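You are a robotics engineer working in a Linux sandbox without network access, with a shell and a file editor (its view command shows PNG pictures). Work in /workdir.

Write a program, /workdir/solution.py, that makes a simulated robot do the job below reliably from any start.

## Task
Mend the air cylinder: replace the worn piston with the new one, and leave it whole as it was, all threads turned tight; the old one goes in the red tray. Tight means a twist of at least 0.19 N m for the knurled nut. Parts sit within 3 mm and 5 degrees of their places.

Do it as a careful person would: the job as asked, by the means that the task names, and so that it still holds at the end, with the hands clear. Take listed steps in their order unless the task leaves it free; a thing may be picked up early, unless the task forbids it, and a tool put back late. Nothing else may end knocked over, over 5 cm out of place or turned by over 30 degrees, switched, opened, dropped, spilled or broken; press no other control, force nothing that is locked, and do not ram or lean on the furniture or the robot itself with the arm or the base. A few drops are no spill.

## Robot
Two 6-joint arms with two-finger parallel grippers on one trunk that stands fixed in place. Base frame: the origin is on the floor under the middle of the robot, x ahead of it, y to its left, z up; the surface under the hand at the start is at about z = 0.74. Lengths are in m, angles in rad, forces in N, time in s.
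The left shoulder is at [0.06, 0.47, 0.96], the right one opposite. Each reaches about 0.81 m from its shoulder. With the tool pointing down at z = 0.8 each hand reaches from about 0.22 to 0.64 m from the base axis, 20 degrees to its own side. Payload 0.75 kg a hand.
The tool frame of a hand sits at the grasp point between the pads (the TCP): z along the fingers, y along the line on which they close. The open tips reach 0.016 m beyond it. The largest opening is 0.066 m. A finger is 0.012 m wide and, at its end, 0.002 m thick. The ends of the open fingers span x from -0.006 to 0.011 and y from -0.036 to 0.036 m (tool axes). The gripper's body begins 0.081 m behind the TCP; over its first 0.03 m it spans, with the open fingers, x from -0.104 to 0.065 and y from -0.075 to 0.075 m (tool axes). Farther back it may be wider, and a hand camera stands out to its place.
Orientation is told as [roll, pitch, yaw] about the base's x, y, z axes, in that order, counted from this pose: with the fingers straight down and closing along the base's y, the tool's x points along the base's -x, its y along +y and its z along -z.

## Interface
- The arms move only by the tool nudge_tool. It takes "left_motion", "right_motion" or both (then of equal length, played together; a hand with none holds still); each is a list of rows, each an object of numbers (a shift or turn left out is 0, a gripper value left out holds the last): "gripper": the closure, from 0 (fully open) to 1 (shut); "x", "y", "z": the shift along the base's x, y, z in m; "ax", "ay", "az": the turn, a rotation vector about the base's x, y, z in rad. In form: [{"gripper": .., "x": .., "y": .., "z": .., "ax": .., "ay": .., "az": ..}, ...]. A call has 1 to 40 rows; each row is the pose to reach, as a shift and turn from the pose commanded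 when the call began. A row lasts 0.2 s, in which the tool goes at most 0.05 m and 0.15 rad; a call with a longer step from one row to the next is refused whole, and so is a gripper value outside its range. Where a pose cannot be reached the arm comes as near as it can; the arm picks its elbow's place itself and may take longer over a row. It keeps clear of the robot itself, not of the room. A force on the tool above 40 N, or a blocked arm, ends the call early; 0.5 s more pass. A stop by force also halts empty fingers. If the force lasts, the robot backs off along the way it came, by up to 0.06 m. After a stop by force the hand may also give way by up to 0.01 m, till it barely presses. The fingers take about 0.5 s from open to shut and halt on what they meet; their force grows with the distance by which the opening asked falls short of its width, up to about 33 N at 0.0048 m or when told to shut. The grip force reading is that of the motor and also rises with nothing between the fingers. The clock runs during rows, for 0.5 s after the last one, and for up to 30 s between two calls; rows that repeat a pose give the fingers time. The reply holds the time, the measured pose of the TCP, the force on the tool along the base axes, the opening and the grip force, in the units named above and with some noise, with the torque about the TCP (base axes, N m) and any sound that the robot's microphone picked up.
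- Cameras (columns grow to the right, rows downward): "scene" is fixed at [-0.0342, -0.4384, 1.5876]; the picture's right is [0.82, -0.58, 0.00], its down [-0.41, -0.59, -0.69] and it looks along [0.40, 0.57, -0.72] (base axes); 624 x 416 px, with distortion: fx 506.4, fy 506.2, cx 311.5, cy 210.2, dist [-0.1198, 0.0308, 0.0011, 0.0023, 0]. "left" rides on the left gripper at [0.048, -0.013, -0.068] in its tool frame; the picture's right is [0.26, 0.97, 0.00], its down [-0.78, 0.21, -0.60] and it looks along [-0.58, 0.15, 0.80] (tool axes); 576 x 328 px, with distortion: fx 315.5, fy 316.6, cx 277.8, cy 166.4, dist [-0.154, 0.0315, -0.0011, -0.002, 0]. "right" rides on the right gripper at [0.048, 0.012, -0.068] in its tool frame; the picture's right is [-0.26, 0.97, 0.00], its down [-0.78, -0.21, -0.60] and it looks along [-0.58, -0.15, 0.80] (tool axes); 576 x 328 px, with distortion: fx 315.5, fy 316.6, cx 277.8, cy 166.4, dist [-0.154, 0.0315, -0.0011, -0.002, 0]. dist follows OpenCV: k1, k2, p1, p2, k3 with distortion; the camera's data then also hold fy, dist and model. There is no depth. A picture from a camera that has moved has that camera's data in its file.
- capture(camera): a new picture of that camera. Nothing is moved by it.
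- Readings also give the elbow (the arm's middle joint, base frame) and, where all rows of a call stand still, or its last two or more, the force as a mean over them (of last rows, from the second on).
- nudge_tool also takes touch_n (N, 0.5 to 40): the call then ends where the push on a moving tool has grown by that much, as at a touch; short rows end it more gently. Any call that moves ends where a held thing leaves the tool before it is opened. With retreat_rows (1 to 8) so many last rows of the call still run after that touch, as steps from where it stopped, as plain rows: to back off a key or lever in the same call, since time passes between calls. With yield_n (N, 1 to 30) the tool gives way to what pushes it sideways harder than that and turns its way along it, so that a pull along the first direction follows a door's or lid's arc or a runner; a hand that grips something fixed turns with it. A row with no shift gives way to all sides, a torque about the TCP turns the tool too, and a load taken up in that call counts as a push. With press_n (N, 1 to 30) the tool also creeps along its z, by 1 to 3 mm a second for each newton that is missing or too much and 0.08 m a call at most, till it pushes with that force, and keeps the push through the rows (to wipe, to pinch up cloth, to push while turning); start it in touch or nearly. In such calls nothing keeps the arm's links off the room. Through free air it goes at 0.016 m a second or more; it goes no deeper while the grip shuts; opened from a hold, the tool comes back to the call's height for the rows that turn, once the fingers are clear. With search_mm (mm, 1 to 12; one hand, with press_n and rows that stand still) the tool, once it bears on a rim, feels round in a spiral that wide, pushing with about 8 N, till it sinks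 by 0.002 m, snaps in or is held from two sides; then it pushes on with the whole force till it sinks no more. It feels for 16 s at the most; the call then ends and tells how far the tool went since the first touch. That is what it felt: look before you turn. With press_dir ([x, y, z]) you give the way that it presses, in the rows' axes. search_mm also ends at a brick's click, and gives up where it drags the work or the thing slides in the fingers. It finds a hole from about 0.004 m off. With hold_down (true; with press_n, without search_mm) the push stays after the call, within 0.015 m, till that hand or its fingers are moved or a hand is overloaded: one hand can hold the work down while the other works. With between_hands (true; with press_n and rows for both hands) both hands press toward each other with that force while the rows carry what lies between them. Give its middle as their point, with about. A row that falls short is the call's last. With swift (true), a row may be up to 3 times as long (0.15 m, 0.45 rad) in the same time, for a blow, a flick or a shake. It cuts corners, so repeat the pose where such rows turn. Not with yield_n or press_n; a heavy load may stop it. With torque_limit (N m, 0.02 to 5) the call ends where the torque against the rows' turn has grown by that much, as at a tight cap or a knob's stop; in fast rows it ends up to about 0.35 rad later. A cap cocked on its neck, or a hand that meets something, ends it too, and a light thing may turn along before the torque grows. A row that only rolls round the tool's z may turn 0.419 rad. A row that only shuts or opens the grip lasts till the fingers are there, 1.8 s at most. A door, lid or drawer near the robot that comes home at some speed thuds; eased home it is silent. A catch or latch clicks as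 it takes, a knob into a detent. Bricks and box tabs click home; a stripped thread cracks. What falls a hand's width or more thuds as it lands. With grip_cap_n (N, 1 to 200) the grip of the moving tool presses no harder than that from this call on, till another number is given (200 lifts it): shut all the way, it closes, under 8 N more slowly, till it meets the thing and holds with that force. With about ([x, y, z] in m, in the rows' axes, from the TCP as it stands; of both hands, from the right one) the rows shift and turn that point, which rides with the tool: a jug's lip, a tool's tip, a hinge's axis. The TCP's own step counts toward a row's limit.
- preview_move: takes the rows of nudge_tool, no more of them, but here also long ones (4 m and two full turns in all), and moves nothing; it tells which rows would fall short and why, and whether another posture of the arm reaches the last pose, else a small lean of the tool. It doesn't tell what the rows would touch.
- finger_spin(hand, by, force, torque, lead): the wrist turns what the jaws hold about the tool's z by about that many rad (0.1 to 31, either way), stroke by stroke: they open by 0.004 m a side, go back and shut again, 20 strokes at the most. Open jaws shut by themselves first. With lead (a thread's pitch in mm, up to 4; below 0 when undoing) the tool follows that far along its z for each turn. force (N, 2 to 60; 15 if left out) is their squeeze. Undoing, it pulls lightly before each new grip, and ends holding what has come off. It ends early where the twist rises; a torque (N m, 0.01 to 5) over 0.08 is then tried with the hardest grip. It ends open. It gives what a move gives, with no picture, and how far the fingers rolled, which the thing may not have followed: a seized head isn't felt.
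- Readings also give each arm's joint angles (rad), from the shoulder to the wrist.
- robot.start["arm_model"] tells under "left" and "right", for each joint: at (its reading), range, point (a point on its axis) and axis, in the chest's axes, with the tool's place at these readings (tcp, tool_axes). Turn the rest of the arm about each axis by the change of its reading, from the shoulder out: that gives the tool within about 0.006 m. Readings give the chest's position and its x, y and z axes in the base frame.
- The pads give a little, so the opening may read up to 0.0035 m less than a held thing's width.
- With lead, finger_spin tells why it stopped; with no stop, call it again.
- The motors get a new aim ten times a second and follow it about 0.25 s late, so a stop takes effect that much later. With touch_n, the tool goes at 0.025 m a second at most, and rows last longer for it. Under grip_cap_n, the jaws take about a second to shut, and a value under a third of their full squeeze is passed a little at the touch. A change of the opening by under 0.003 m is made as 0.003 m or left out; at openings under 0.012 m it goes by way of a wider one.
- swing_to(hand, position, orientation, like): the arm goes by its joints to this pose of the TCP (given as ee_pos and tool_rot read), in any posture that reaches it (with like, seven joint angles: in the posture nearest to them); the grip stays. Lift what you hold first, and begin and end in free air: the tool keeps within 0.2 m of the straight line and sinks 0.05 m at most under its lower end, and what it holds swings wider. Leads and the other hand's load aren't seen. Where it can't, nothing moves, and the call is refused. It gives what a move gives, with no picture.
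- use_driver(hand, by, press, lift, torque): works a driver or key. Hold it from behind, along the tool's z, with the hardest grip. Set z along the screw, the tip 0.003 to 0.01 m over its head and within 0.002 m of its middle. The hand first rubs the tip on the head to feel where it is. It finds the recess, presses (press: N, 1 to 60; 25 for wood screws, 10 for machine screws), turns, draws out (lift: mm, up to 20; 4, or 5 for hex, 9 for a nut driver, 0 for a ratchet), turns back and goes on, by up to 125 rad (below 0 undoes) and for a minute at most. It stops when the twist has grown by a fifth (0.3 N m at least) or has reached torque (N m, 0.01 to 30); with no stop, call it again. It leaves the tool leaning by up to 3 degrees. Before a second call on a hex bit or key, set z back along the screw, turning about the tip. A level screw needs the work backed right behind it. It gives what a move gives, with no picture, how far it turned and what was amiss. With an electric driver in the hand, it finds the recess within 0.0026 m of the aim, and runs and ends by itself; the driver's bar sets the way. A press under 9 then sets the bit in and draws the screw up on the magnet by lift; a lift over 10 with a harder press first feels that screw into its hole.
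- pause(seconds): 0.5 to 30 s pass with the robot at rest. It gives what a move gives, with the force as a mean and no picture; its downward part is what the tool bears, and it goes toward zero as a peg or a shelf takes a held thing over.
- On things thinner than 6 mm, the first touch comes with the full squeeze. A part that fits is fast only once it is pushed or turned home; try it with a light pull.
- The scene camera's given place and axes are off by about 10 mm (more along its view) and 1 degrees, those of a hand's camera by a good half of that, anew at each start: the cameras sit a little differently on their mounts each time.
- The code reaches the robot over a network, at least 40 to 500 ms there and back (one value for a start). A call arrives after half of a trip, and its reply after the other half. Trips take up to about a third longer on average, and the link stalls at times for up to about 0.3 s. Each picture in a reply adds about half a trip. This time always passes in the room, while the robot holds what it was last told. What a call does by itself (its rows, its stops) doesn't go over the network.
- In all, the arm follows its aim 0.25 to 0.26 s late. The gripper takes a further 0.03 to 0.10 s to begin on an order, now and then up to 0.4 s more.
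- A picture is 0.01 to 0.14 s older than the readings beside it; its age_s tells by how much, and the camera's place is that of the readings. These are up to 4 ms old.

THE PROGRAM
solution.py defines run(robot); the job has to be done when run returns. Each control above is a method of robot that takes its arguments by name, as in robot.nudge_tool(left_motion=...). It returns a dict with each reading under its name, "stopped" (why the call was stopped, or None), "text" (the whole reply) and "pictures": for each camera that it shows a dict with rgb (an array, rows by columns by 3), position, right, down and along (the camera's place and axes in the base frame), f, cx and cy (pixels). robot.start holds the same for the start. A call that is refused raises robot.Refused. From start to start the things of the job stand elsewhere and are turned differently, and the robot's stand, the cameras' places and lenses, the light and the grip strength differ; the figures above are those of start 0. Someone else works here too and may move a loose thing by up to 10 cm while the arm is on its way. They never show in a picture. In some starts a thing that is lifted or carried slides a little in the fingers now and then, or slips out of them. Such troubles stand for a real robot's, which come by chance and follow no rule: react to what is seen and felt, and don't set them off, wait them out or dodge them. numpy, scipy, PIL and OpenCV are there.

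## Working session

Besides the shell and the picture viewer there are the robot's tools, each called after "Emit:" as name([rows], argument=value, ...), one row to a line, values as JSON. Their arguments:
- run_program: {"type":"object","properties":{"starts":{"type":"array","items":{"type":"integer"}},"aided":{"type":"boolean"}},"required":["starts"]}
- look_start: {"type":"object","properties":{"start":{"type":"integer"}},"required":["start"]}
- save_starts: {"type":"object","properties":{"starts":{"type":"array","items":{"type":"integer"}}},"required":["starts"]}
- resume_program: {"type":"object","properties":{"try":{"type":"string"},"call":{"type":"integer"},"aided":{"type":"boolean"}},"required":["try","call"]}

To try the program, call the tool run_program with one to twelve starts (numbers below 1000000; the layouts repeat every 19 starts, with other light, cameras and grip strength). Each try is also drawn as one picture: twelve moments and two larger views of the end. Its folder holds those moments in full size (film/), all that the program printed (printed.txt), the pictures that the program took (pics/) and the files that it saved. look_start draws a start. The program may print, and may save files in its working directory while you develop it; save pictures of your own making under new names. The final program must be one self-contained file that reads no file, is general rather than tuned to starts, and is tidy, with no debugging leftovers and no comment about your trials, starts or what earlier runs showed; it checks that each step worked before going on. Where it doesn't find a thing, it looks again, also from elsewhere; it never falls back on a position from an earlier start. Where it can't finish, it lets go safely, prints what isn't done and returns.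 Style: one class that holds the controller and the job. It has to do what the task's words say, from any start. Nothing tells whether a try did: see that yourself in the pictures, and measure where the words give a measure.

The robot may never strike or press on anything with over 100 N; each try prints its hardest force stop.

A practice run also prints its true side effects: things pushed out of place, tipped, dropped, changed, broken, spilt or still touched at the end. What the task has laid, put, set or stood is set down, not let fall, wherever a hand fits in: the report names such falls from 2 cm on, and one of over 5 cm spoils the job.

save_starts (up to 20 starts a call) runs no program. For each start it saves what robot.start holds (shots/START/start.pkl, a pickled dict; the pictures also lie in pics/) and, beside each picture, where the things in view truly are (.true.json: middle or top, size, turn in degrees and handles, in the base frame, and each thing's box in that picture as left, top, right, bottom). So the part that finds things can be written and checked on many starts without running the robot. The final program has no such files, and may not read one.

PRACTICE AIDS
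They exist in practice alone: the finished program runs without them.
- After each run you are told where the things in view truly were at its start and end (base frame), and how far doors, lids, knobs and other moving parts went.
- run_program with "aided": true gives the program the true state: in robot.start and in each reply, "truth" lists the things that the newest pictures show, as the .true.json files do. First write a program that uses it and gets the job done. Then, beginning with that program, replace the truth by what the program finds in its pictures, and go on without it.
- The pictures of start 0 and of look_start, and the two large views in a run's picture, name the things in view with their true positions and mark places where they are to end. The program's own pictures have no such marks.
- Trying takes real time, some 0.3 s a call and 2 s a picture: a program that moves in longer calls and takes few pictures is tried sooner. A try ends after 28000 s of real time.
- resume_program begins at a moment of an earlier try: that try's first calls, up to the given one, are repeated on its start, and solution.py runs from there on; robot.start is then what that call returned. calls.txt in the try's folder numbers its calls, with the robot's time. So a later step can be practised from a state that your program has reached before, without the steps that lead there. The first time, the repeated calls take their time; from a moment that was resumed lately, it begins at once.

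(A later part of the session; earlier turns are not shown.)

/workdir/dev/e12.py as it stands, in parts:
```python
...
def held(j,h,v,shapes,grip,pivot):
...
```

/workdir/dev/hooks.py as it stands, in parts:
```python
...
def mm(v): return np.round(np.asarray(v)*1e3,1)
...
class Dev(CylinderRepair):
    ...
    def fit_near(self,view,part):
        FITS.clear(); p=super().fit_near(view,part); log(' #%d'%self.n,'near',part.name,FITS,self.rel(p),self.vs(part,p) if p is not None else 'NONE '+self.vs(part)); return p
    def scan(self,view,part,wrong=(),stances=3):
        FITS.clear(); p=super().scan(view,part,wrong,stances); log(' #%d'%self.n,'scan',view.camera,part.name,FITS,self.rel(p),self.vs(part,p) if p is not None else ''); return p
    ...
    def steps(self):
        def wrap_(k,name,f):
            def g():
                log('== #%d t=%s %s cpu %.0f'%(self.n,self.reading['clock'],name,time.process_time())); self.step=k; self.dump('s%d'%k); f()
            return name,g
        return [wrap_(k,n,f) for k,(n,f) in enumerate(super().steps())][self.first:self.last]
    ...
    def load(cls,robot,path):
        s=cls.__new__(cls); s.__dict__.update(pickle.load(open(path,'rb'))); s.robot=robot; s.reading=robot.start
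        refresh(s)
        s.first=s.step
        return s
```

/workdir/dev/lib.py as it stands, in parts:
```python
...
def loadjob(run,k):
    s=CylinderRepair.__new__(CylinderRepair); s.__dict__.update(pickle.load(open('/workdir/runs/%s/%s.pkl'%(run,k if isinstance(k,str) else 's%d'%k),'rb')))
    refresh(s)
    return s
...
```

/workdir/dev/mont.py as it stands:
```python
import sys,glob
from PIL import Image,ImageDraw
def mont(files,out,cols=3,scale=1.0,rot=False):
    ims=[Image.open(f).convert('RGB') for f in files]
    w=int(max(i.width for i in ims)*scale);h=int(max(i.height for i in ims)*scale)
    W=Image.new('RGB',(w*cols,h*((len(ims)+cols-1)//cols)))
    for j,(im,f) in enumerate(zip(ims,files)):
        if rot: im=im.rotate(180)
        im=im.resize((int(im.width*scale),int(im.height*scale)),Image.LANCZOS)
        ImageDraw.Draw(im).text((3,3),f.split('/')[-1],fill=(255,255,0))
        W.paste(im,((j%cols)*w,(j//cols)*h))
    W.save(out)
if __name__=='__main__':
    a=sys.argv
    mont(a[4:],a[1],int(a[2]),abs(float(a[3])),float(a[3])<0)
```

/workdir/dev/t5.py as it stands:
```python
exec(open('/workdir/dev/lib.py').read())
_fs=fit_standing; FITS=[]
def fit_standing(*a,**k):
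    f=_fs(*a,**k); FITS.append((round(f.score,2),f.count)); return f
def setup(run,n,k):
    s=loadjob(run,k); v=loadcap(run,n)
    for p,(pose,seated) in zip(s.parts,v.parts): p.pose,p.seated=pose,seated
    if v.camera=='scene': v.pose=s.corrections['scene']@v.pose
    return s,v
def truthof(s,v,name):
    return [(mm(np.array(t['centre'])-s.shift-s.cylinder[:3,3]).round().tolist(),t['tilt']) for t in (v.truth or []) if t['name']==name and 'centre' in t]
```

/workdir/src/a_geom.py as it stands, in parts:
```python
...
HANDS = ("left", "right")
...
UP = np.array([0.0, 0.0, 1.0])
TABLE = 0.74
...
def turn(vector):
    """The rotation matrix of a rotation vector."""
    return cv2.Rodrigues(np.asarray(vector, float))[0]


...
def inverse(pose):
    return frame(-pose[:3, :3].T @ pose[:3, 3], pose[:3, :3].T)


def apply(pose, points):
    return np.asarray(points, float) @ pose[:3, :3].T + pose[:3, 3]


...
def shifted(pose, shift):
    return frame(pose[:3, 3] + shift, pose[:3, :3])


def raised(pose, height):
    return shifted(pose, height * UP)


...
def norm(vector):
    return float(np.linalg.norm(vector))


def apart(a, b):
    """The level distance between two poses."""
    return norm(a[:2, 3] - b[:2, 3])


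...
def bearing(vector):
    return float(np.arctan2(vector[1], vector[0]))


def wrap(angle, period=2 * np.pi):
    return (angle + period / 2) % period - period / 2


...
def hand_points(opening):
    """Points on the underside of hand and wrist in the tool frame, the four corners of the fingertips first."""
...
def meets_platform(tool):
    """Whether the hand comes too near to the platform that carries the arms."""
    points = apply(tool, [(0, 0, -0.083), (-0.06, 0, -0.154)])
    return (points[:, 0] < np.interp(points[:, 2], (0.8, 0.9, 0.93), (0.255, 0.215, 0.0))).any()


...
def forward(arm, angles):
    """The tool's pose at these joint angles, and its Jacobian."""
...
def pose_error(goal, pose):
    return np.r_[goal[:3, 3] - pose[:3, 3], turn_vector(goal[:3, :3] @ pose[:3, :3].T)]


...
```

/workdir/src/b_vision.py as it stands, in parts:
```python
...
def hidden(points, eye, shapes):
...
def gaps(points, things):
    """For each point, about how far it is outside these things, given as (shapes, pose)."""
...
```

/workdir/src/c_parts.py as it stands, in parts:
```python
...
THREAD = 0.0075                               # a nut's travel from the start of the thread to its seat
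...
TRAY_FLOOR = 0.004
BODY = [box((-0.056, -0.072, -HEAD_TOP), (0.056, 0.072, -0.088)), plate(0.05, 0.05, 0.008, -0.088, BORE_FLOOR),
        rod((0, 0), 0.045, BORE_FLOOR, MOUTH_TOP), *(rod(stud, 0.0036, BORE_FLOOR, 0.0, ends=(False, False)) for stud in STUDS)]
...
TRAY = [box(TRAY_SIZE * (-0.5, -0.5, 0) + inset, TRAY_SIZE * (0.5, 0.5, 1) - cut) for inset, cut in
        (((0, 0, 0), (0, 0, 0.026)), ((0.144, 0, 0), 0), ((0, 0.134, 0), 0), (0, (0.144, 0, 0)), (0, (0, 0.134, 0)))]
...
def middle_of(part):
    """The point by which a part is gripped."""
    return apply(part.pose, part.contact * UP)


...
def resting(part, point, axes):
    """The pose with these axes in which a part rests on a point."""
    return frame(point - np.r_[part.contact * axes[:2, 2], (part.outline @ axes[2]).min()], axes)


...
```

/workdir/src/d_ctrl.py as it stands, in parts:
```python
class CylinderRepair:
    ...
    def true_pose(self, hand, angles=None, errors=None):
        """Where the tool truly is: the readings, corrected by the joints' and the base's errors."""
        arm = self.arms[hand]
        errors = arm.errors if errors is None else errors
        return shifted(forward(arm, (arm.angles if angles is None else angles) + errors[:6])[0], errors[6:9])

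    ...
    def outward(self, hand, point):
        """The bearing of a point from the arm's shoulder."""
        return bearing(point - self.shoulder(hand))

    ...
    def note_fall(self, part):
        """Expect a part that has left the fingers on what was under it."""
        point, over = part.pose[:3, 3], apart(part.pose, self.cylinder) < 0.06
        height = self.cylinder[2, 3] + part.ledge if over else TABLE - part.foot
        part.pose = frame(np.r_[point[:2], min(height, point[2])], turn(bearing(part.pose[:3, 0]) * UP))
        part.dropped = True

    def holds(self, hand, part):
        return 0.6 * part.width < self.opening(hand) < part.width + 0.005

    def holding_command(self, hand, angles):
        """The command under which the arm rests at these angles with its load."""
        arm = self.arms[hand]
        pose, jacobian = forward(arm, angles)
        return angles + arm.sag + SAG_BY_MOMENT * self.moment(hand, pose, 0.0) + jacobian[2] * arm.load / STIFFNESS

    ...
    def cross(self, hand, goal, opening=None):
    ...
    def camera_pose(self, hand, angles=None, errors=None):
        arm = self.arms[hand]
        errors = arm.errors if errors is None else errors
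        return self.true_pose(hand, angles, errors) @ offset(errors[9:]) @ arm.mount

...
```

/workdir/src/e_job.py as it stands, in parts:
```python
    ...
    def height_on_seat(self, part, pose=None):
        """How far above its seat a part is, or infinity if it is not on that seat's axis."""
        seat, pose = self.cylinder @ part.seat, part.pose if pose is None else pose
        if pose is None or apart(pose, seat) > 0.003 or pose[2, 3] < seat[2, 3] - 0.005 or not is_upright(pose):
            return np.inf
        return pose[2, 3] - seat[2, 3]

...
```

```bash
cd /workdir; cat >> dev/t5.py <<'EOF'
def dropped_part(s,v,name):
    # the loose part of that name whose belief is farthest from any truth
    c=[p for p in s.parts if p.name==name and not p.seated]
    tn={'nut':'knurled nut'}.get(name,name)
    T=[np.array(t['centre'])-s.shift for t in v.truth if t['name']==tn and 'centre' in t]
    return c[-1] if not T else max(c,key=lambda p:min(norm(middle_of(p)-t) for t in T))
def test(run,ns,name='nut',k=1,idx=None):
    for n in ns:
        s,v=setup(run,n,k)
        s.shift=pickle.load(open(sorted(glob.glob('/workdir/runs/%s/l*.pkl'%run))[0],'rb'))['shift']
        p=dropped_part(s,v,name) if idx is None else s.parts[idx]; p.dropped=True
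        t=time.time(); FITS.clear(); r=s.scan(v,p); t1=time.time()-t
        d=lambda r:None if r is None else (mm(apply(r,(0,0,.0085 if name=='nut' else .0625))-s.cylinder[:3,3]).round().tolist(),round(np.degrees(np.arccos(r[2,2]))))
        print(run,n,v.camera,'belief',d(p.pose),'truth',truthof(s,v,{'nut':'knurled nut'}.get(name,name)))
        print('    scan %.1fs'%t1,FITS,d(r))
        if v.camera!='scene':
            t=time.time(); FITS.clear(); r=s.fit_near(v,p); print('    near %.1fs'%(time.time()-t),FITS,d(r))
if __name__=='__main__':
    test('027_start10',[207,211,213,217,222,234,256,260,307,311])
    test('027_start15',[148,165,168,170,173,187])
EOF
python3 dev/t5.py
```

```text
027_start10 207 right belief ([-129.0, 61.0, -74.0], 0) truth [([-129.0, 25.0, -86.0], 90), ([-138.0, -58.0, -89.0], 0), ([-139.0, 0.0, -89.0], 0), ([38.0, -38.0, 8.0], 0)]
    scan 6.2s [(0.67, 20), (0.64, 41)] ([85.0, 106.0, -86.0], 90)
    near 0.5s [(0.0, 0), (0.0, 0), (0.0, 0), (0.0, 0)] None
027_start10 211 right belief ([-129.0, 61.0, -74.0], 0) truth [([-129.0, 25.0, -86.0], 90), ([-138.0, -58.0, -89.0], 0), ([-139.0, 0.0, -89.0], 0), ([38.0, -38.0, 8.0], 0)]
    scan 6.8s [(0.62, 31), (0.6, 49), (0.74, 35)] ([-119.0, 126.0, -86.0], 51)
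    near 0.6s [(0.74, 32), (0.82, 62), (0.65, 42), (0.53, 44)] ([-130.0, 25.0, -86.0], 90)
027_start10 213 left belief ([-129.0, 61.0, -74.0], 0) truth [([-129.0, 25.0, -86.0], 90), ([-138.0, -58.0, -89.0], 0), ([-139.0, 0.0, -89.0], 0), ([38.0, -38.0, 8.0], 0)]
    scan 2.7s [(0.55, 40), (0.56, 40), (0.59, 38)] None
    near 0.7s [(0.53, 39), (0.62, 44), (0.5, 31), (0.43, 26)] ([-131.0, 44.0, -86.0], 90)
027_start10 217 right belief ([-122.0, 94.0, -86.0], 90) truth [([-129.0, 25.0, -86.0], 90), ([-138.0, -58.0, -89.0], 0), ([-139.0, 0.0, -89.0], 0), ([38.0, -38.0, 8.0], 0)]
    scan 5.1s [(0.51, 18), (0.69, 43)] ([-181.0, 78.0, -86.0], 90)
    near 0.9s [(0.0, 0), (0.36, 23), (0.39, 29), (0.0, 0)] None
027_start10 222 right belief ([-181.0, 78.0, -86.0], 90) truth [([-129.0, 25.0, -86.0], 90), ([-138.0, -58.0, -89.0], 0), ([-139.0, 0.0, -89.0], 0), ([38.0, -38.0, 8.0], 0)]
    scan 8.4s [(0.18, 14), (0.58, 45), (0.33, 26)] None
    near 0.8s [(0.0, 0), (0.33, 25), (0.16, 8), (0.0, 0)] None
027_start10 234 left belief ([-181.0, 78.0, -86.0], 90) truth [([-129.0, 25.0, -86.0], 90), ([-138.0, -58.0, -89.0], 0), ([-139.0, 0.0, -89.0], 0), ([38.0, -38.0, 8.0], 0)]
    scan 5.7s [(0.59, 26), (0.6, 51), (0.52, 29)] None
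    near 0.6s [(0.0, 0), (0.0, 0), (0.0, 0), (0.0, 0)] None
027_start10 256 right belief ([-140.0, 169.0, -86.0], 90) truth [([-129.0, 25.0, -86.0], 90), ([-138.0, -58.0, -89.0], 0), ([-139.0, 0.0, -89.0], 0), ([38.0, -38.0, 8.0], 0)]
    scan 0.4s [(0.71, 35)] ([-140.0, -13.0, -90.0], 0)
    near 0.1s [(0.0, 0), (0.0, 0), (0.0, 0), (0.0, 0)] None
027_start10 260 right belief ([-138.0, 0.0, -89.0], 0) truth [([-129.0, 25.0, -86.0], 90), ([-138.0, -58.0, -89.0], 0), ([-139.0, 0.0, -89.0], 0), ([38.0, -38.0, 8.0], 0)]
    scan 0.5s [(0.68, 38)] ([-138.0, 0.0, -89.0], 0)
    near 0.4s [(0.68, 38), (0.42, 30), (0.56, 27), (0.33, 25)] ([-138.0, 0.0, -89.0], 0)
027_start10 307 right belief ([-131.0, 56.0, -23.0], 12) truth [([-167.0, 94.0, -90.0], 180), ([-137.0, 1.0, -86.0], 90), ([38.0, -38.0, 8.0], 0)]
    scan 8.1s [(0.55, 39), (0.36, 28), (0.55, 27)] None
    near 0.5s [(0.0, 0), (0.0, 0), (0.0, 0), (0.0, 0)] None
027_start10 311 right belief ([-138.0, -58.0, -89.0], 0) truth [([-167.0, 94.0, -90.0], 180), ([-137.0, 1.0, -86.0], 90), ([38.0, -38.0, 8.0], 0)]
    scan 8.7s [(0.29, 13), (0.6, 32), (0.59, 19)] None
    near 0.5s [(0.0, 0), (0.0, 0), (0.0, 0), (0.0, 0)] None
027_start15 148 right belief ([-139.0, 22.0, 82.0], 0) truth [([-38.0, 38.0, 8.0], 0), ([-106.0, 18.0, -87.0], 45), ([-119.0, -76.0, -89.0], 0), ([38.0, -38.0, 8.0], 0)]
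    scan 6.5s [(0.56, 35), (0.61, 31), (0.91, 59)] ([-105.0, 19.0, -88.0], 49)
    near 0.7s [(0.56, 35), (0.49, 37), (0.91, 59), (0.48, 41)] ([-105.0, 19.0, -88.0], 49)
027_start15 165 right belief ([-120.0, -76.0, -90.0], 0) truth [([-38.0, 38.0, 8.0], 0), ([-94.0, 104.0, -86.0], 90), ([38.0, -38.0, 8.0], 0)]
    scan 3.5s [(0.0, 0), (0.61, 42), (0.59, 27)] None
    near 0.8s [(0.0, 0), (0.0, 0), (0.0, 0), (0.0, 0)] None
027_start15 168 right belief ([-107.0, 19.0, 83.0], 45) truth [([-38.0, 38.0, 8.0], 0), ([-94.0, 104.0, -86.0], 90), ([-119.0, -76.0, -89.0], 0), ([38.0, -38.0, 8.0], 0)]
    scan 6.4s [(0.52, 33), (0.42, 33), (0.57, 36)] None
    near 0.6s [(0.59, 26), (0.69, 54), (0.48, 31), (0.39, 33)] ([-96.0, 98.0, -86.0], 90)
027_start15 170 left belief ([-107.0, 19.0, 83.0], 45) truth [([-38.0, 38.0, 8.0], 0), ([-94.0, 104.0, -86.0], 90), ([-119.0, -76.0, -89.0], 0), ([38.0, -38.0, 8.0], 0)]
    scan 1.6s [(0.52, 28), (0.73, 38)] ([-91.0, 106.0, -86.0], 90)
    near 0.6s [(0.5, 27), (0.73, 38), (0.88, 38), (0.57, 35)] ([-92.0, 105.0, -89.0], 50)
027_start15 173 right belief ([-91.0, 106.0, -86.0], 90) truth [([-38.0, 38.0, 8.0], 0), ([-94.0, 104.0, -86.0], 90), ([-119.0, -76.0, -89.0], 0), ([38.0, -38.0, 8.0], 0)]
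    scan 8.7s [(0.37, 22), (0.0, 0), (0.57, 27)] None
    near 0.6s [(0.38, 23), (0.46, 32), (0.45, 27), (0.32, 23)] None
027_start15 187 left belief ([36.0, 232.0, -86.0], 90) truth [([-38.0, 38.0, 8.0], 0), ([-94.0, 104.0, -86.0], 90), ([-119.0, -76.0, -89.0], 0), ([38.0, -38.0, 8.0], 0)]
    scan 4.0s [(0.54, 34), (0.69, 49)] ([-92.0, 106.0, -85.0], 90)
    near 0.6s [(0.0, 0), (0.44, 35), (0.0, 0), (0.0, 0)] None
```

```bash
cd /workdir; python3 dev/mont.py /tmp/m.png 3 1 runs/027_start10/caps/0{207,211,213,217,222,234,307}_*.png runs/027_start15/caps/0{165,168,170,173,187}_*.png
```

```text
(no output)
```

View /tmp/m.png

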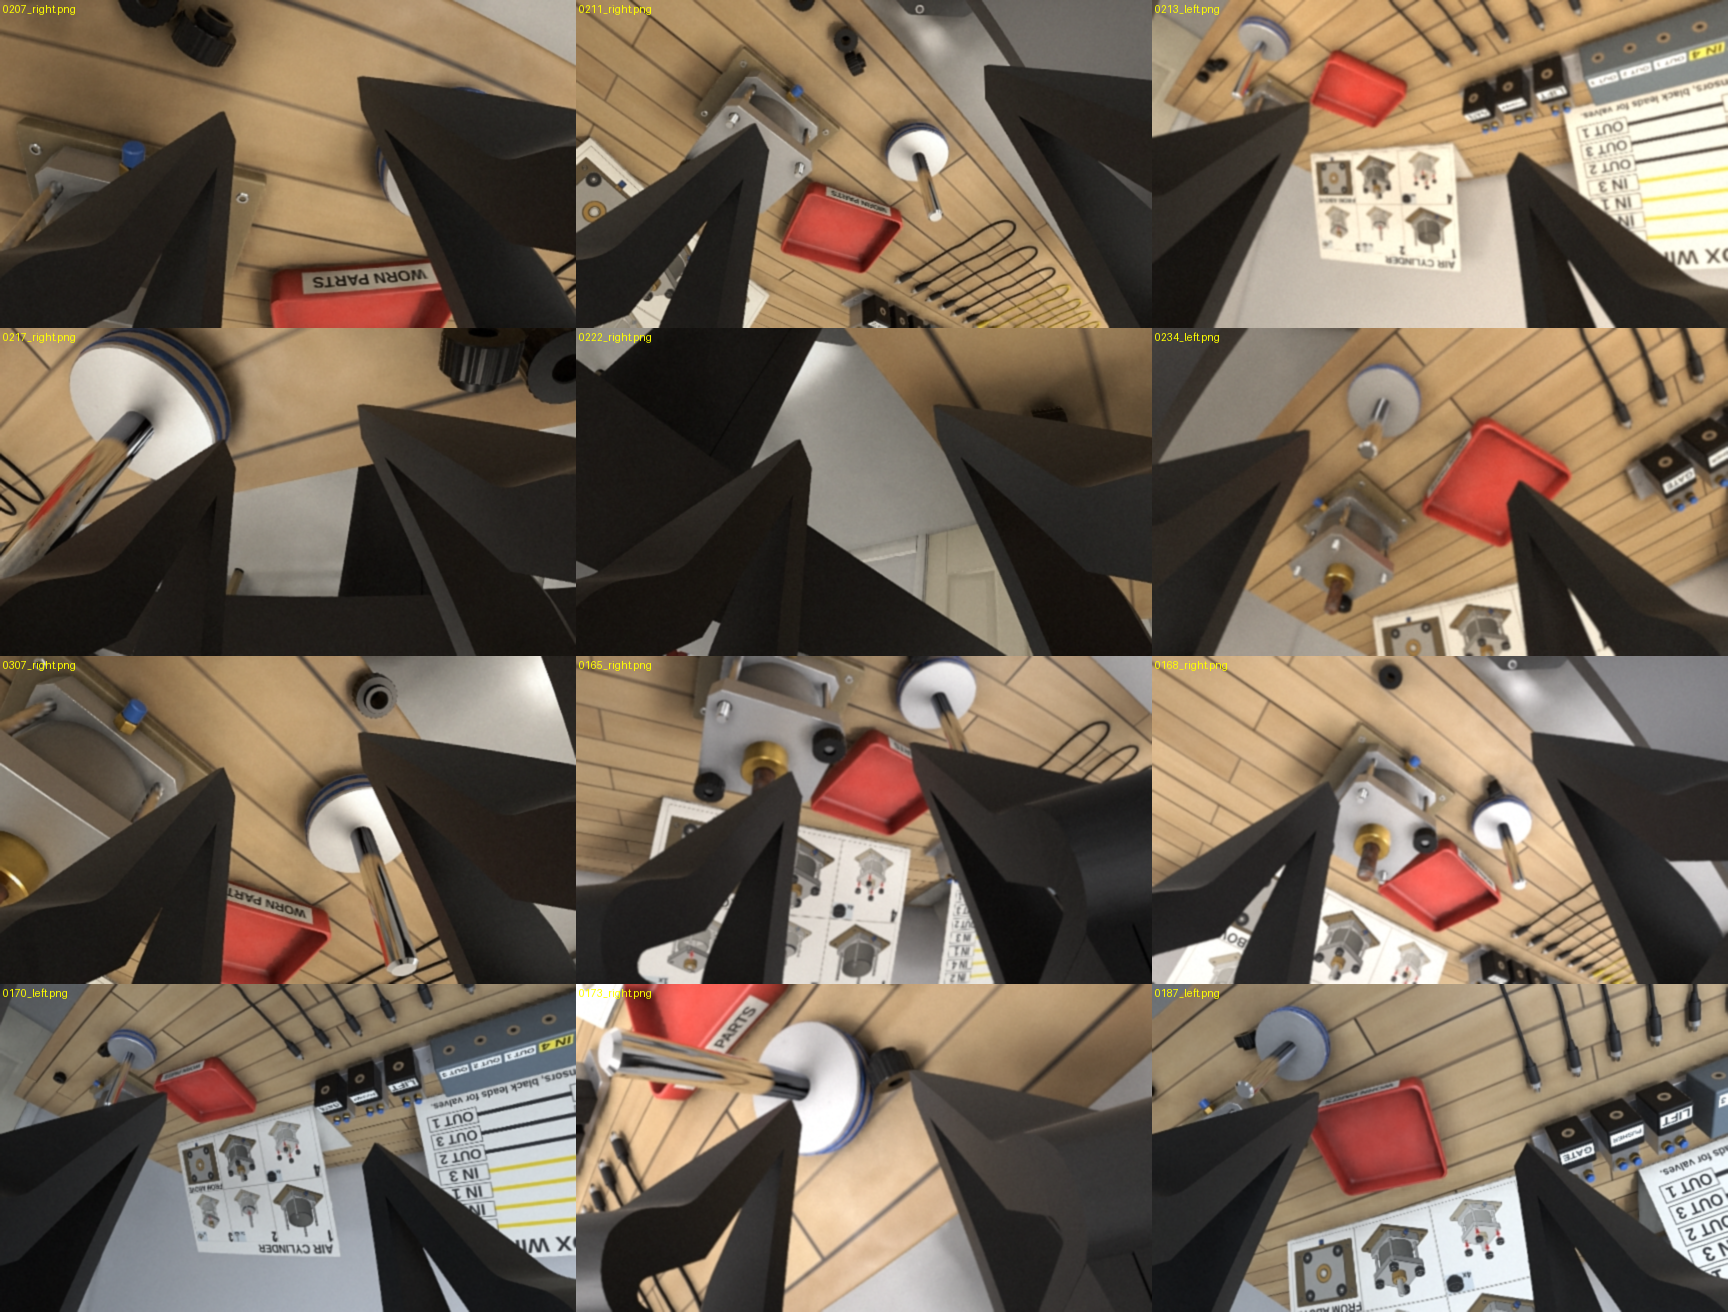

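```bash
cd /workdir; cat > dev/mock.py <<'EOF'
exec(open('/workdir/dev/lib.py').read())
import traceback, copy
class Abort(Exception): pass
RUNS={0:'027_start0',1:'027_start1',2:'027_start2',3:'027_start3',4:'027_start4',5:'026_start5',7:'027_start7',10:'027_start10',11:'027_start11',13:'027_start13',15:'027_start15',17:'027_start17',18:'027_start18'}
for f in sorted(glob.glob('/workdir/runs/03*_start*/s1.pkl')+glob.glob('/workdir/runs/04*_start*/s1.pkl')):
    RUNS[int(f.split('start')[-1].split('/')[0])%19]=f.split('/')[-2]
class Mock(CylinderRepair):
    verbose=False
    def setup(s,layout,seed,drops=()):
        s.__dict__.update({k:v for k,v in vars(loadjob(RUNS[layout],1)).items()})
        s.rng=np.random.default_rng(seed); s.clock=0; s.n=0; s.msgs=[]; s.recs=0; s.drops=list(drops); s.picks=0
        s.reading={'left_ft_force':[0,0,0],'right_ft_force':[0,0,0],'left_ft_torque':[0,0,0],'right_ft_torque':[0,0,0],'left_opening':.066,'right_opening':.066}
        s.true={id(p):p.pose.copy() for p in s.parts}; s.held={h:None for h in HANDS}; s.fuse=None
        s.reserved=[]
        for part, plan in ((s.worn, s.trip_home), (s.new, s.trip_home), (s.head, s.trip_aside)):
            with suppress(RuntimeError): s.reserved.append((part.shapes, plan(part).place))
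        return s
    def say(s,*a):
        s.msgs.append(' '.join(str(x) for x in a))
        if s.verbose: print('t=%d'%s.clock,*a)
    def rel(s,p): return mm(p[:3,3]-s.cylinder[:3,3]).round().astype(int).tolist()
    def read_pose(s,h): return forward(s.arms[h],s.arms[h].angles)[0]
    def anchor(s,h): a=s.arms[h]; a.command=s.holding_command(h,a.angles); s.clock+=1.5
    def things(s,but=None):
        return [('cyl',(BODY,s.cylinder)),('tray',(TRAY,s.tray))]+[(p.name,(p.shapes,s.true[id(p)])) for p in s.parts if p is not but]
    def fall(s,p):
        P=s.true[id(p)]; T=[t for n,t in s.things(p)]
        for k in range(3000):
            st=p.stances[s.rng.choice(len(p.stances),p={4:[.15,.55,.1,.2],1:[1],3:[.6,.4,0]}[len(p.stances)])][0]
            xy=P[:2,3]+s.rng.normal(size=2)*(.03 if p.name=='nut' else .008)*(1+k/100)
            z=TABLE
            if np.abs(xy-s.cylinder[:2,3]).max()<.045 and p.name=='nut': z=s.cylinder[2,3]
            if p.name!='nut' and apart(P,s.cylinder)<.005: s.true[id(p)]=s.cylinder@p.seat; return
            yaw=s.rng.uniform(0,6.3) if p is not s.head else bearing(P[:3,0])+s.rng.normal()*.15
            Q=resting(p,np.r_[xy,z],turn(yaw*UP)@turn((0,st,0)))
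            if gaps(apply(Q,p.outline)+.001*UP,T).min()>0 and gaps(apply(Q,[p.contact*UP]),T).min()>.007 and xy[0]>s.bench_edge+.01: s.true[id(p)]=Q; return
    def settle(s,p):
        P=s.true[id(p)]
        if s.height_on_seat(p,P)<np.inf: s.true[id(p)]=raised(s.cylinder@p.seat,THREAD if p.name=='nut' else 0); return
        t=np.arccos(np.clip(P[2,2],-1,1))
        st=(0 if t<.6 else np.pi if t>2.4 else np.pi/2) if p.name=='nut' else 0 if t<.75 else 1.865
        ax=np.cross(UP,P[:3,2]); R=turn((st-t)*ax/max(norm(ax),1e-9))@P[:3,:3]
        low=apply(P,p.outline)[:,2].min()
        if low>TABLE+.012: s.say('!! released high',p.name,mm(low-TABLE))
        at=apply(P,p.contact*UP) if p.name=='nut' or st else P[:3,3]
        s.true[id(p)]=resting(p,np.r_[at[:2],TABLE+TRAY_FLOOR*(apart(P,s.tray)<.05)],R)
    def send(s,h,commands,opening=None,**o):
        a=s.arms[h]; a.parked=False; s.n+=1; s.clock+=.8+.2*len(commands)+.6*(opening is not None); stopped=False
        if s.clock>3500: raise Abort('clock')
        if len(commands)+(opening is not None)>40: s.say('!! too many rows')
        if opening is not None:
            if opening>0:
                if s.held[h]:
                    p=s.held[h][0]; s.held[h]=None; s.settle(p); s.fuse=None
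                s.reading[h+'_opening']=min(opening,.066)
            elif not s.held[h]:
                tool=s.true_pose(h); s.reading[h+'_opening']=0
                for p in s.parts:
                    c=apply(inverse(tool)@s.true[id(p)],p.contact*UP)
                    if abs(c[1])<.01 and abs(c[0]-.003)<.012 and -.02<c[2]<.018:
                        s.reading[h+'_opening']=p.width
                        if not (p.name=='nut' and s.height_on_seat(p,s.true[id(p)])<np.inf): s.held[h]=(p,inverse(tool)@s.true[id(p)])
        if a.part and not s.held[h] and s.reading[h+'_opening']>0: s.true[id(a.part)]=a.part.pose.copy(); s.held[h]=(a.part,a.grip.copy())
        if not a.part and s.held[h] and s.held[h][0].name=='nut' and s.height_on_seat(s.held[h][0])<.009: p=s.held[h][0]; s.held[h]=None; s.settle(p)
        worst={}
        for k,c in enumerate(commands):
            way=pose_error(forward(a,c)[0],forward(a,a.command)[0])
            if norm(way[:3])>.05 or (norm(way[3:])>.15 and np.abs(c-a.command)[:5].max()>.03): s.say('!! long row',way)
            q=c-(s.holding_command(h,c)-c)
            if meets_platform(shifted(forward(a,q)[0],(.008,0,0))): s.say('!! platform',h,s.where()); stopped=True; break
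            a.angles=q; a.command=c; tool=s.true_pose(h)
            if s.held[h]: s.true[id(s.held[h][0])]=tool@s.held[h][1]
            if tool[2,3]<.95 and (k%2==0 or k==len(commands)-1):
                pts=apply(tool,hand_points(s.reading[h+'_opening']+.002)); but=s.held[h][0] if s.held[h] else None
                for n,t in s.things(but):
                    if norm(t[1][:2,3]-tool[:2,3])<.3:
                        worst[n]=min(worst.get(n,1),gaps(pts,[t]).min())
                        if but and apart(s.true[id(but)],s.cylinder@but.seat)>.006: worst['load-'+n]=min(worst.get('load-'+n,1),gaps(apply(s.true[id(but)],but.outline),[t]).min()+.002)
                worst['table']=min(worst.get('table',1),pts[:,2].min()-TABLE+.002)
            if s.fuse is not None and s.held[h]:
                s.fuse-=1
                if s.fuse<0:
                    p=s.held[h][0]; at=s.rel(s.true[id(p)]); s.held[h]=None; s.fall(p); s.fuse=None; s.reading[h+'_opening']=0; stopped=True
                    s.say('-- slip',p.name,at,'->',s.rel(s.true[id(p)]),round(np.degrees(np.arccos(np.clip(s.true[id(p)][2,2],-1,1))))); break
        for n,g in worst.items():
            if g<-.002: s.say('!! touch',h,n,mm(g),s.where())
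        if a.part: a.part.pose=s.true_pose(h)@a.grip
        if stopped: s.anchor(h)
        if a.part and not s.holds(h,a.part):
            part,a.part,a.load=a.part,None,0.; s.note_fall(part); raise RuntimeError('the %s slipped'%part.name)
        return not stopped
    def where(s): return ' '.join(f.name for f in traceback.extract_stack() if f.filename=='<string>' and f.name not in('follow','move','attempt','persist','bring','cross'))[-60:]
    def look(s,c): s.clock+=.6; return Record(camera=c,pose=s.camera_pose(c) if c in HANDS else None)
    def overview(s): return [s.look('scene')]+[s.look(h) for h in HANDS if s.arms[h].parked]
    def sees(s,v,p):
        if v.camera=='scene': return s.rng.random()<.5
        m=apply(s.true[id(p)],p.contact*UP*.6); c=apply(inverse(v.pose),m)
        return c[2]>0 and abs(c[0]/c[2])<.95 and -.53<c[1]/c[2]<.2 and not any(hidden(apply(inverse(P),m[None]),apply(inverse(P),v.pose[:3,3]),sh)[0] for n,(sh,P) in s.things(p))
    def sight_cylinder(s,v,search=False): return True
    def fit_near(s,v,p):
        if p.name=='nut' and s.height_on_seat(p,s.true[id(p)])<np.inf and s.height_on_seat(p)<np.inf: s.true[id(p)]=p.pose.copy()
        ok=norm(s.true[id(p)][:2,3]-p.pose[:2,3])<.025 and s.sees(v,p)
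        if not ok: s.say('  not near',p.name,s.rel(p.pose),'seen' if s.sees(v,p) else 'unseen')
        return s.true[id(p)].copy() if ok else None
    def scan(s,v,p,wrong=(),stances=3): return s.true[id(p)].copy() if s.sees(v,p) else None
    def watch(s): s.clock+=3
    def find_tray(s,views): s.clock+=1
    def measure_grip(s,h): s.clock+=1; return s.look(h)
    def twist(s,h): return .31
    def pick(s,h,p,lean):
        s.picks+=1
        s.fuse=None
        if s.picks in s.drops: s.fuse=int(s.rng.integers(2,55))
        s.say('pick',p.name,h,'lean %.2f'%lean,s.rel(p.pose),round(np.degrees(np.arccos(np.clip(p.pose[2,2],-1,1))))); super().pick(h,p,lean)
    def set_down(s,h,place,yaw): s.say('   down',s.rel(place),'swing %.1f'%wrap(yaw-s.outward(h,place[:3,3]))); super().set_down(h,place,yaw)
    def recover(s):
        s.recs+=1; s.say('-- recover' if 'slipped' in str(sys.exc_info()[1]) else '!! recover',sys.exc_info()[1],' '.join(f.name for f in traceback.extract_tb(sys.exc_info()[2]))[-70:])
        if s.recs>14: raise Abort('recs')
        super().recover()
    def go(s,first=1,last=7):
        try:
            for n,f in s.steps()[first:last]: f()
            return 'ok'
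        except (RuntimeError,Abort) as e: return 'FAIL %s'%e
def trial(layout,seed,drops=(),verbose=False,last=7):
    s=Mock.__new__(Mock).setup(layout,seed,drops); s.verbose=verbose; t=time.time(); r=s.go(1,last)
    print('== layout',layout,'seed',seed,'drops',drops,r,'clock %d'%s.clock,'picks',s.picks,'cpu %.0f'%(time.time()-t),flush=True)
    return s,r
if __name__=='__main__':
    for l in map(int,sys.argv[1:]): trial(l,0,verbose=True)
EOF
python3 dev/mock.py 10 18
```

```text
t=9 pick nut right lean 0.00 [-38, -38, 0] 0
t=107    down [91, -160, -98] swing 0.0
t=122 !! touch right table -6.9 remove_nuts take_off put_aside set_down
t=138 pick nut right lean 0.00 [38, 38, 0] 0
t=146 !! touch right head -2.9 remove_nuts take_off pick unscrew stroke embrace
t=159 !! touch right head -2.9 remove_nuts take_off pick unscrew stroke embrace
t=171 !! touch right head -2.9 remove_nuts take_off pick unscrew stroke embrace
t=184 !! touch right head -2.9 remove_nuts take_off pick unscrew stroke embrace
t=197 !! touch right head -2.9 remove_nuts take_off pick unscrew stroke embrace
t=209 !! touch right head -2.1 remove_nuts take_off pick unscrew stroke embrace
t=235    down [-29, -240, -98] swing 0.0
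t=251 !! touch right table -3.9 remove_nuts take_off put_aside set_down
t=268 pick nut right lean 0.00 [-38, 38, 0] 0
t=366    down [81, -220, -98] swing 0.0
t=382 !! touch right table -6.4 remove_nuts take_off put_aside set_down
t=398 pick nut right lean 0.00 [38, -38, 0] 0
t=495    down [31, -250, -98] swing 0.0
t=511 !! touch right table -4.9 remove_nuts take_off put_aside set_down
t=527   not near head [0, 0, 0] unseen
t=567 !! recover the head is not to be found persist attempt locate
t=579   not near head [0, 0, 0] unseen
t=593   not near head [0, 0, 0] unseen
t=626 !! recover the head is not to be found persist attempt locate
t=638   not near head [0, 0, 0] unseen
t=652   not near head [0, 0, 0] unseen
t=685 !! recover the head is not to be found persist attempt locate
t=697   not near head [0, 0, 0] unseen
t=711   not near head [0, 0, 0] unseen
t=744 !! recover the head is not to be found persist attempt locate
t=756   not near head [0, 0, 0] unseen
t=795 !! recover the head is not to be found persist attempt locate
t=807   not near head [0, 0, 0] unseen
t=847 !! recover the head is not to be found persist attempt locate
t=859   not near head [0, 0, 0] unseen
t=898 !! recover the head is not to be found persist attempt locate
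t=910   not near head [0, 0, 0] unseen
t=950 !! recover the head is not to be found persist attempt locate
t=962   not near head [0, 0, 0] unseen
t=1001 !! recover the head is not to be found persist attempt locate
t=1013   not near head [0, 0, 0] unseen
t=1053 !! recover the head is not to be found persist attempt locate
t=1065   not near head [0, 0, 0] unseen
t=1104 !! recover the head is not to be found persist attempt locate
t=1116   not near head [0, 0, 0] unseen
t=1130   not near head [0, 0, 0] unseen
t=1163 !! recover the head is not to be found persist attempt locate
== layout 10 seed 0 drops () FAIL the head is not to be found clock 1169 picks 4 cpu 18
t=9 pick nut right lean 0.00 [-38, -38, 0] 0
t=107    down [-51, -211, -98] swing 0.0
t=122 !! touch right table -4.1 remove_nuts take_off put_aside set_down
t=138 pick nut right lean 0.07 [38, 38, 0] 0
t=147 !! touch right head -3.0 remove_nuts take_off pick unscrew stroke embrace
t=236    down [9, -211, -98] swing 0.0
t=268 pick nut right lean 0.00 [-38, 38, 0] 0
t=276 !! touch right head -3.1 remove_nuts take_off pick unscrew stroke embrace
t=289 !! touch right head -3.1 remove_nuts take_off pick unscrew stroke embrace
t=302 !! touch right head -3.1 remove_nuts take_off pick unscrew stroke embrace
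t=314 !! touch right head -3.1 remove_nuts take_off pick unscrew stroke embrace
t=327 !! touch right head -3.1 remove_nuts take_off pick unscrew stroke embrace
t=339 !! touch right head -2.4 remove_nuts take_off pick unscrew stroke embrace
t=366    down [-11, -261, -98] swing 0.0
t=382 !! touch right table -4.8 remove_nuts take_off put_aside set_down
t=398 pick nut right lean 0.00 [38, -38, 0] 0
t=406 !! touch right head -2.8 remove_nuts take_off pick unscrew stroke embrace
t=419 !! touch right head -2.8 remove_nuts take_off pick unscrew stroke embrace
t=432 !! touch right head -2.8 remove_nuts take_off pick unscrew stroke embrace
t=444 !! touch right head -2.8 remove_nuts take_off pick unscrew stroke embrace
t=457 !! touch right head -2.8 remove_nuts take_off pick unscrew stroke embrace
t=469 !! touch right head -2.1 remove_nuts take_off pick unscrew stroke embrace
t=496    down [69, -241, -98] swing 0.0
t=511 !! touch right table -6.9 remove_nuts take_off put_aside set_down
t=527   not near head [0, 0, 0] unseen
t=593 !! recover the head is not to be found persist attempt locate
t=604   not near head [0, 0, 0] unseen
t=619   not near head [0, 0, 0] unseen
t=678 !! recover the head is not to be found persist attempt locate
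t=689   not near head [0, 0, 0] unseen
t=703   not near head [0, 0, 0] unseen
t=762 !! recover the head is not to be found persist attempt locate
t=774   not near head [0, 0, 0] unseen
t=788   not near head [0, 0, 0] unseen
t=847 !! recover the head is not to be found persist attempt locate
t=859   not near head [0, 0, 0] unseen
t=924 !! recover the head is not to be found persist attempt locate
t=936   not near head [0, 0, 0] unseen
t=1002 !! recover the head is not to be found persist attempt locate
t=1013   not near head [0, 0, 0] unseen
t=1079 !! recover the head is not to be found persist attempt locate
t=1091   not near head [0, 0, 0] unseen
t=1156 !! recover the head is not to be found persist attempt locate
t=1168   not near head [0, 0, 0] unseen
t=1234 !! recover the head is not to be found persist attempt locate
t=1245   not near head [0, 0, 0] unseen
t=1311 !! recover the head is not to be found persist attempt locate
t=1322   not near head [0, 0, 0] unseen
t=1388 !! recover the head is not to be found persist attempt locate
t=1400   not near head [0, 0, 0] unseen
t=1414   not near head [0, 0, 0] unseen
t=1473 !! recover the head is not to be found persist attempt locate
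== layout 18 seed 0 drops () FAIL the head is not to be found clock 1478 picks 4 cpu 24
```

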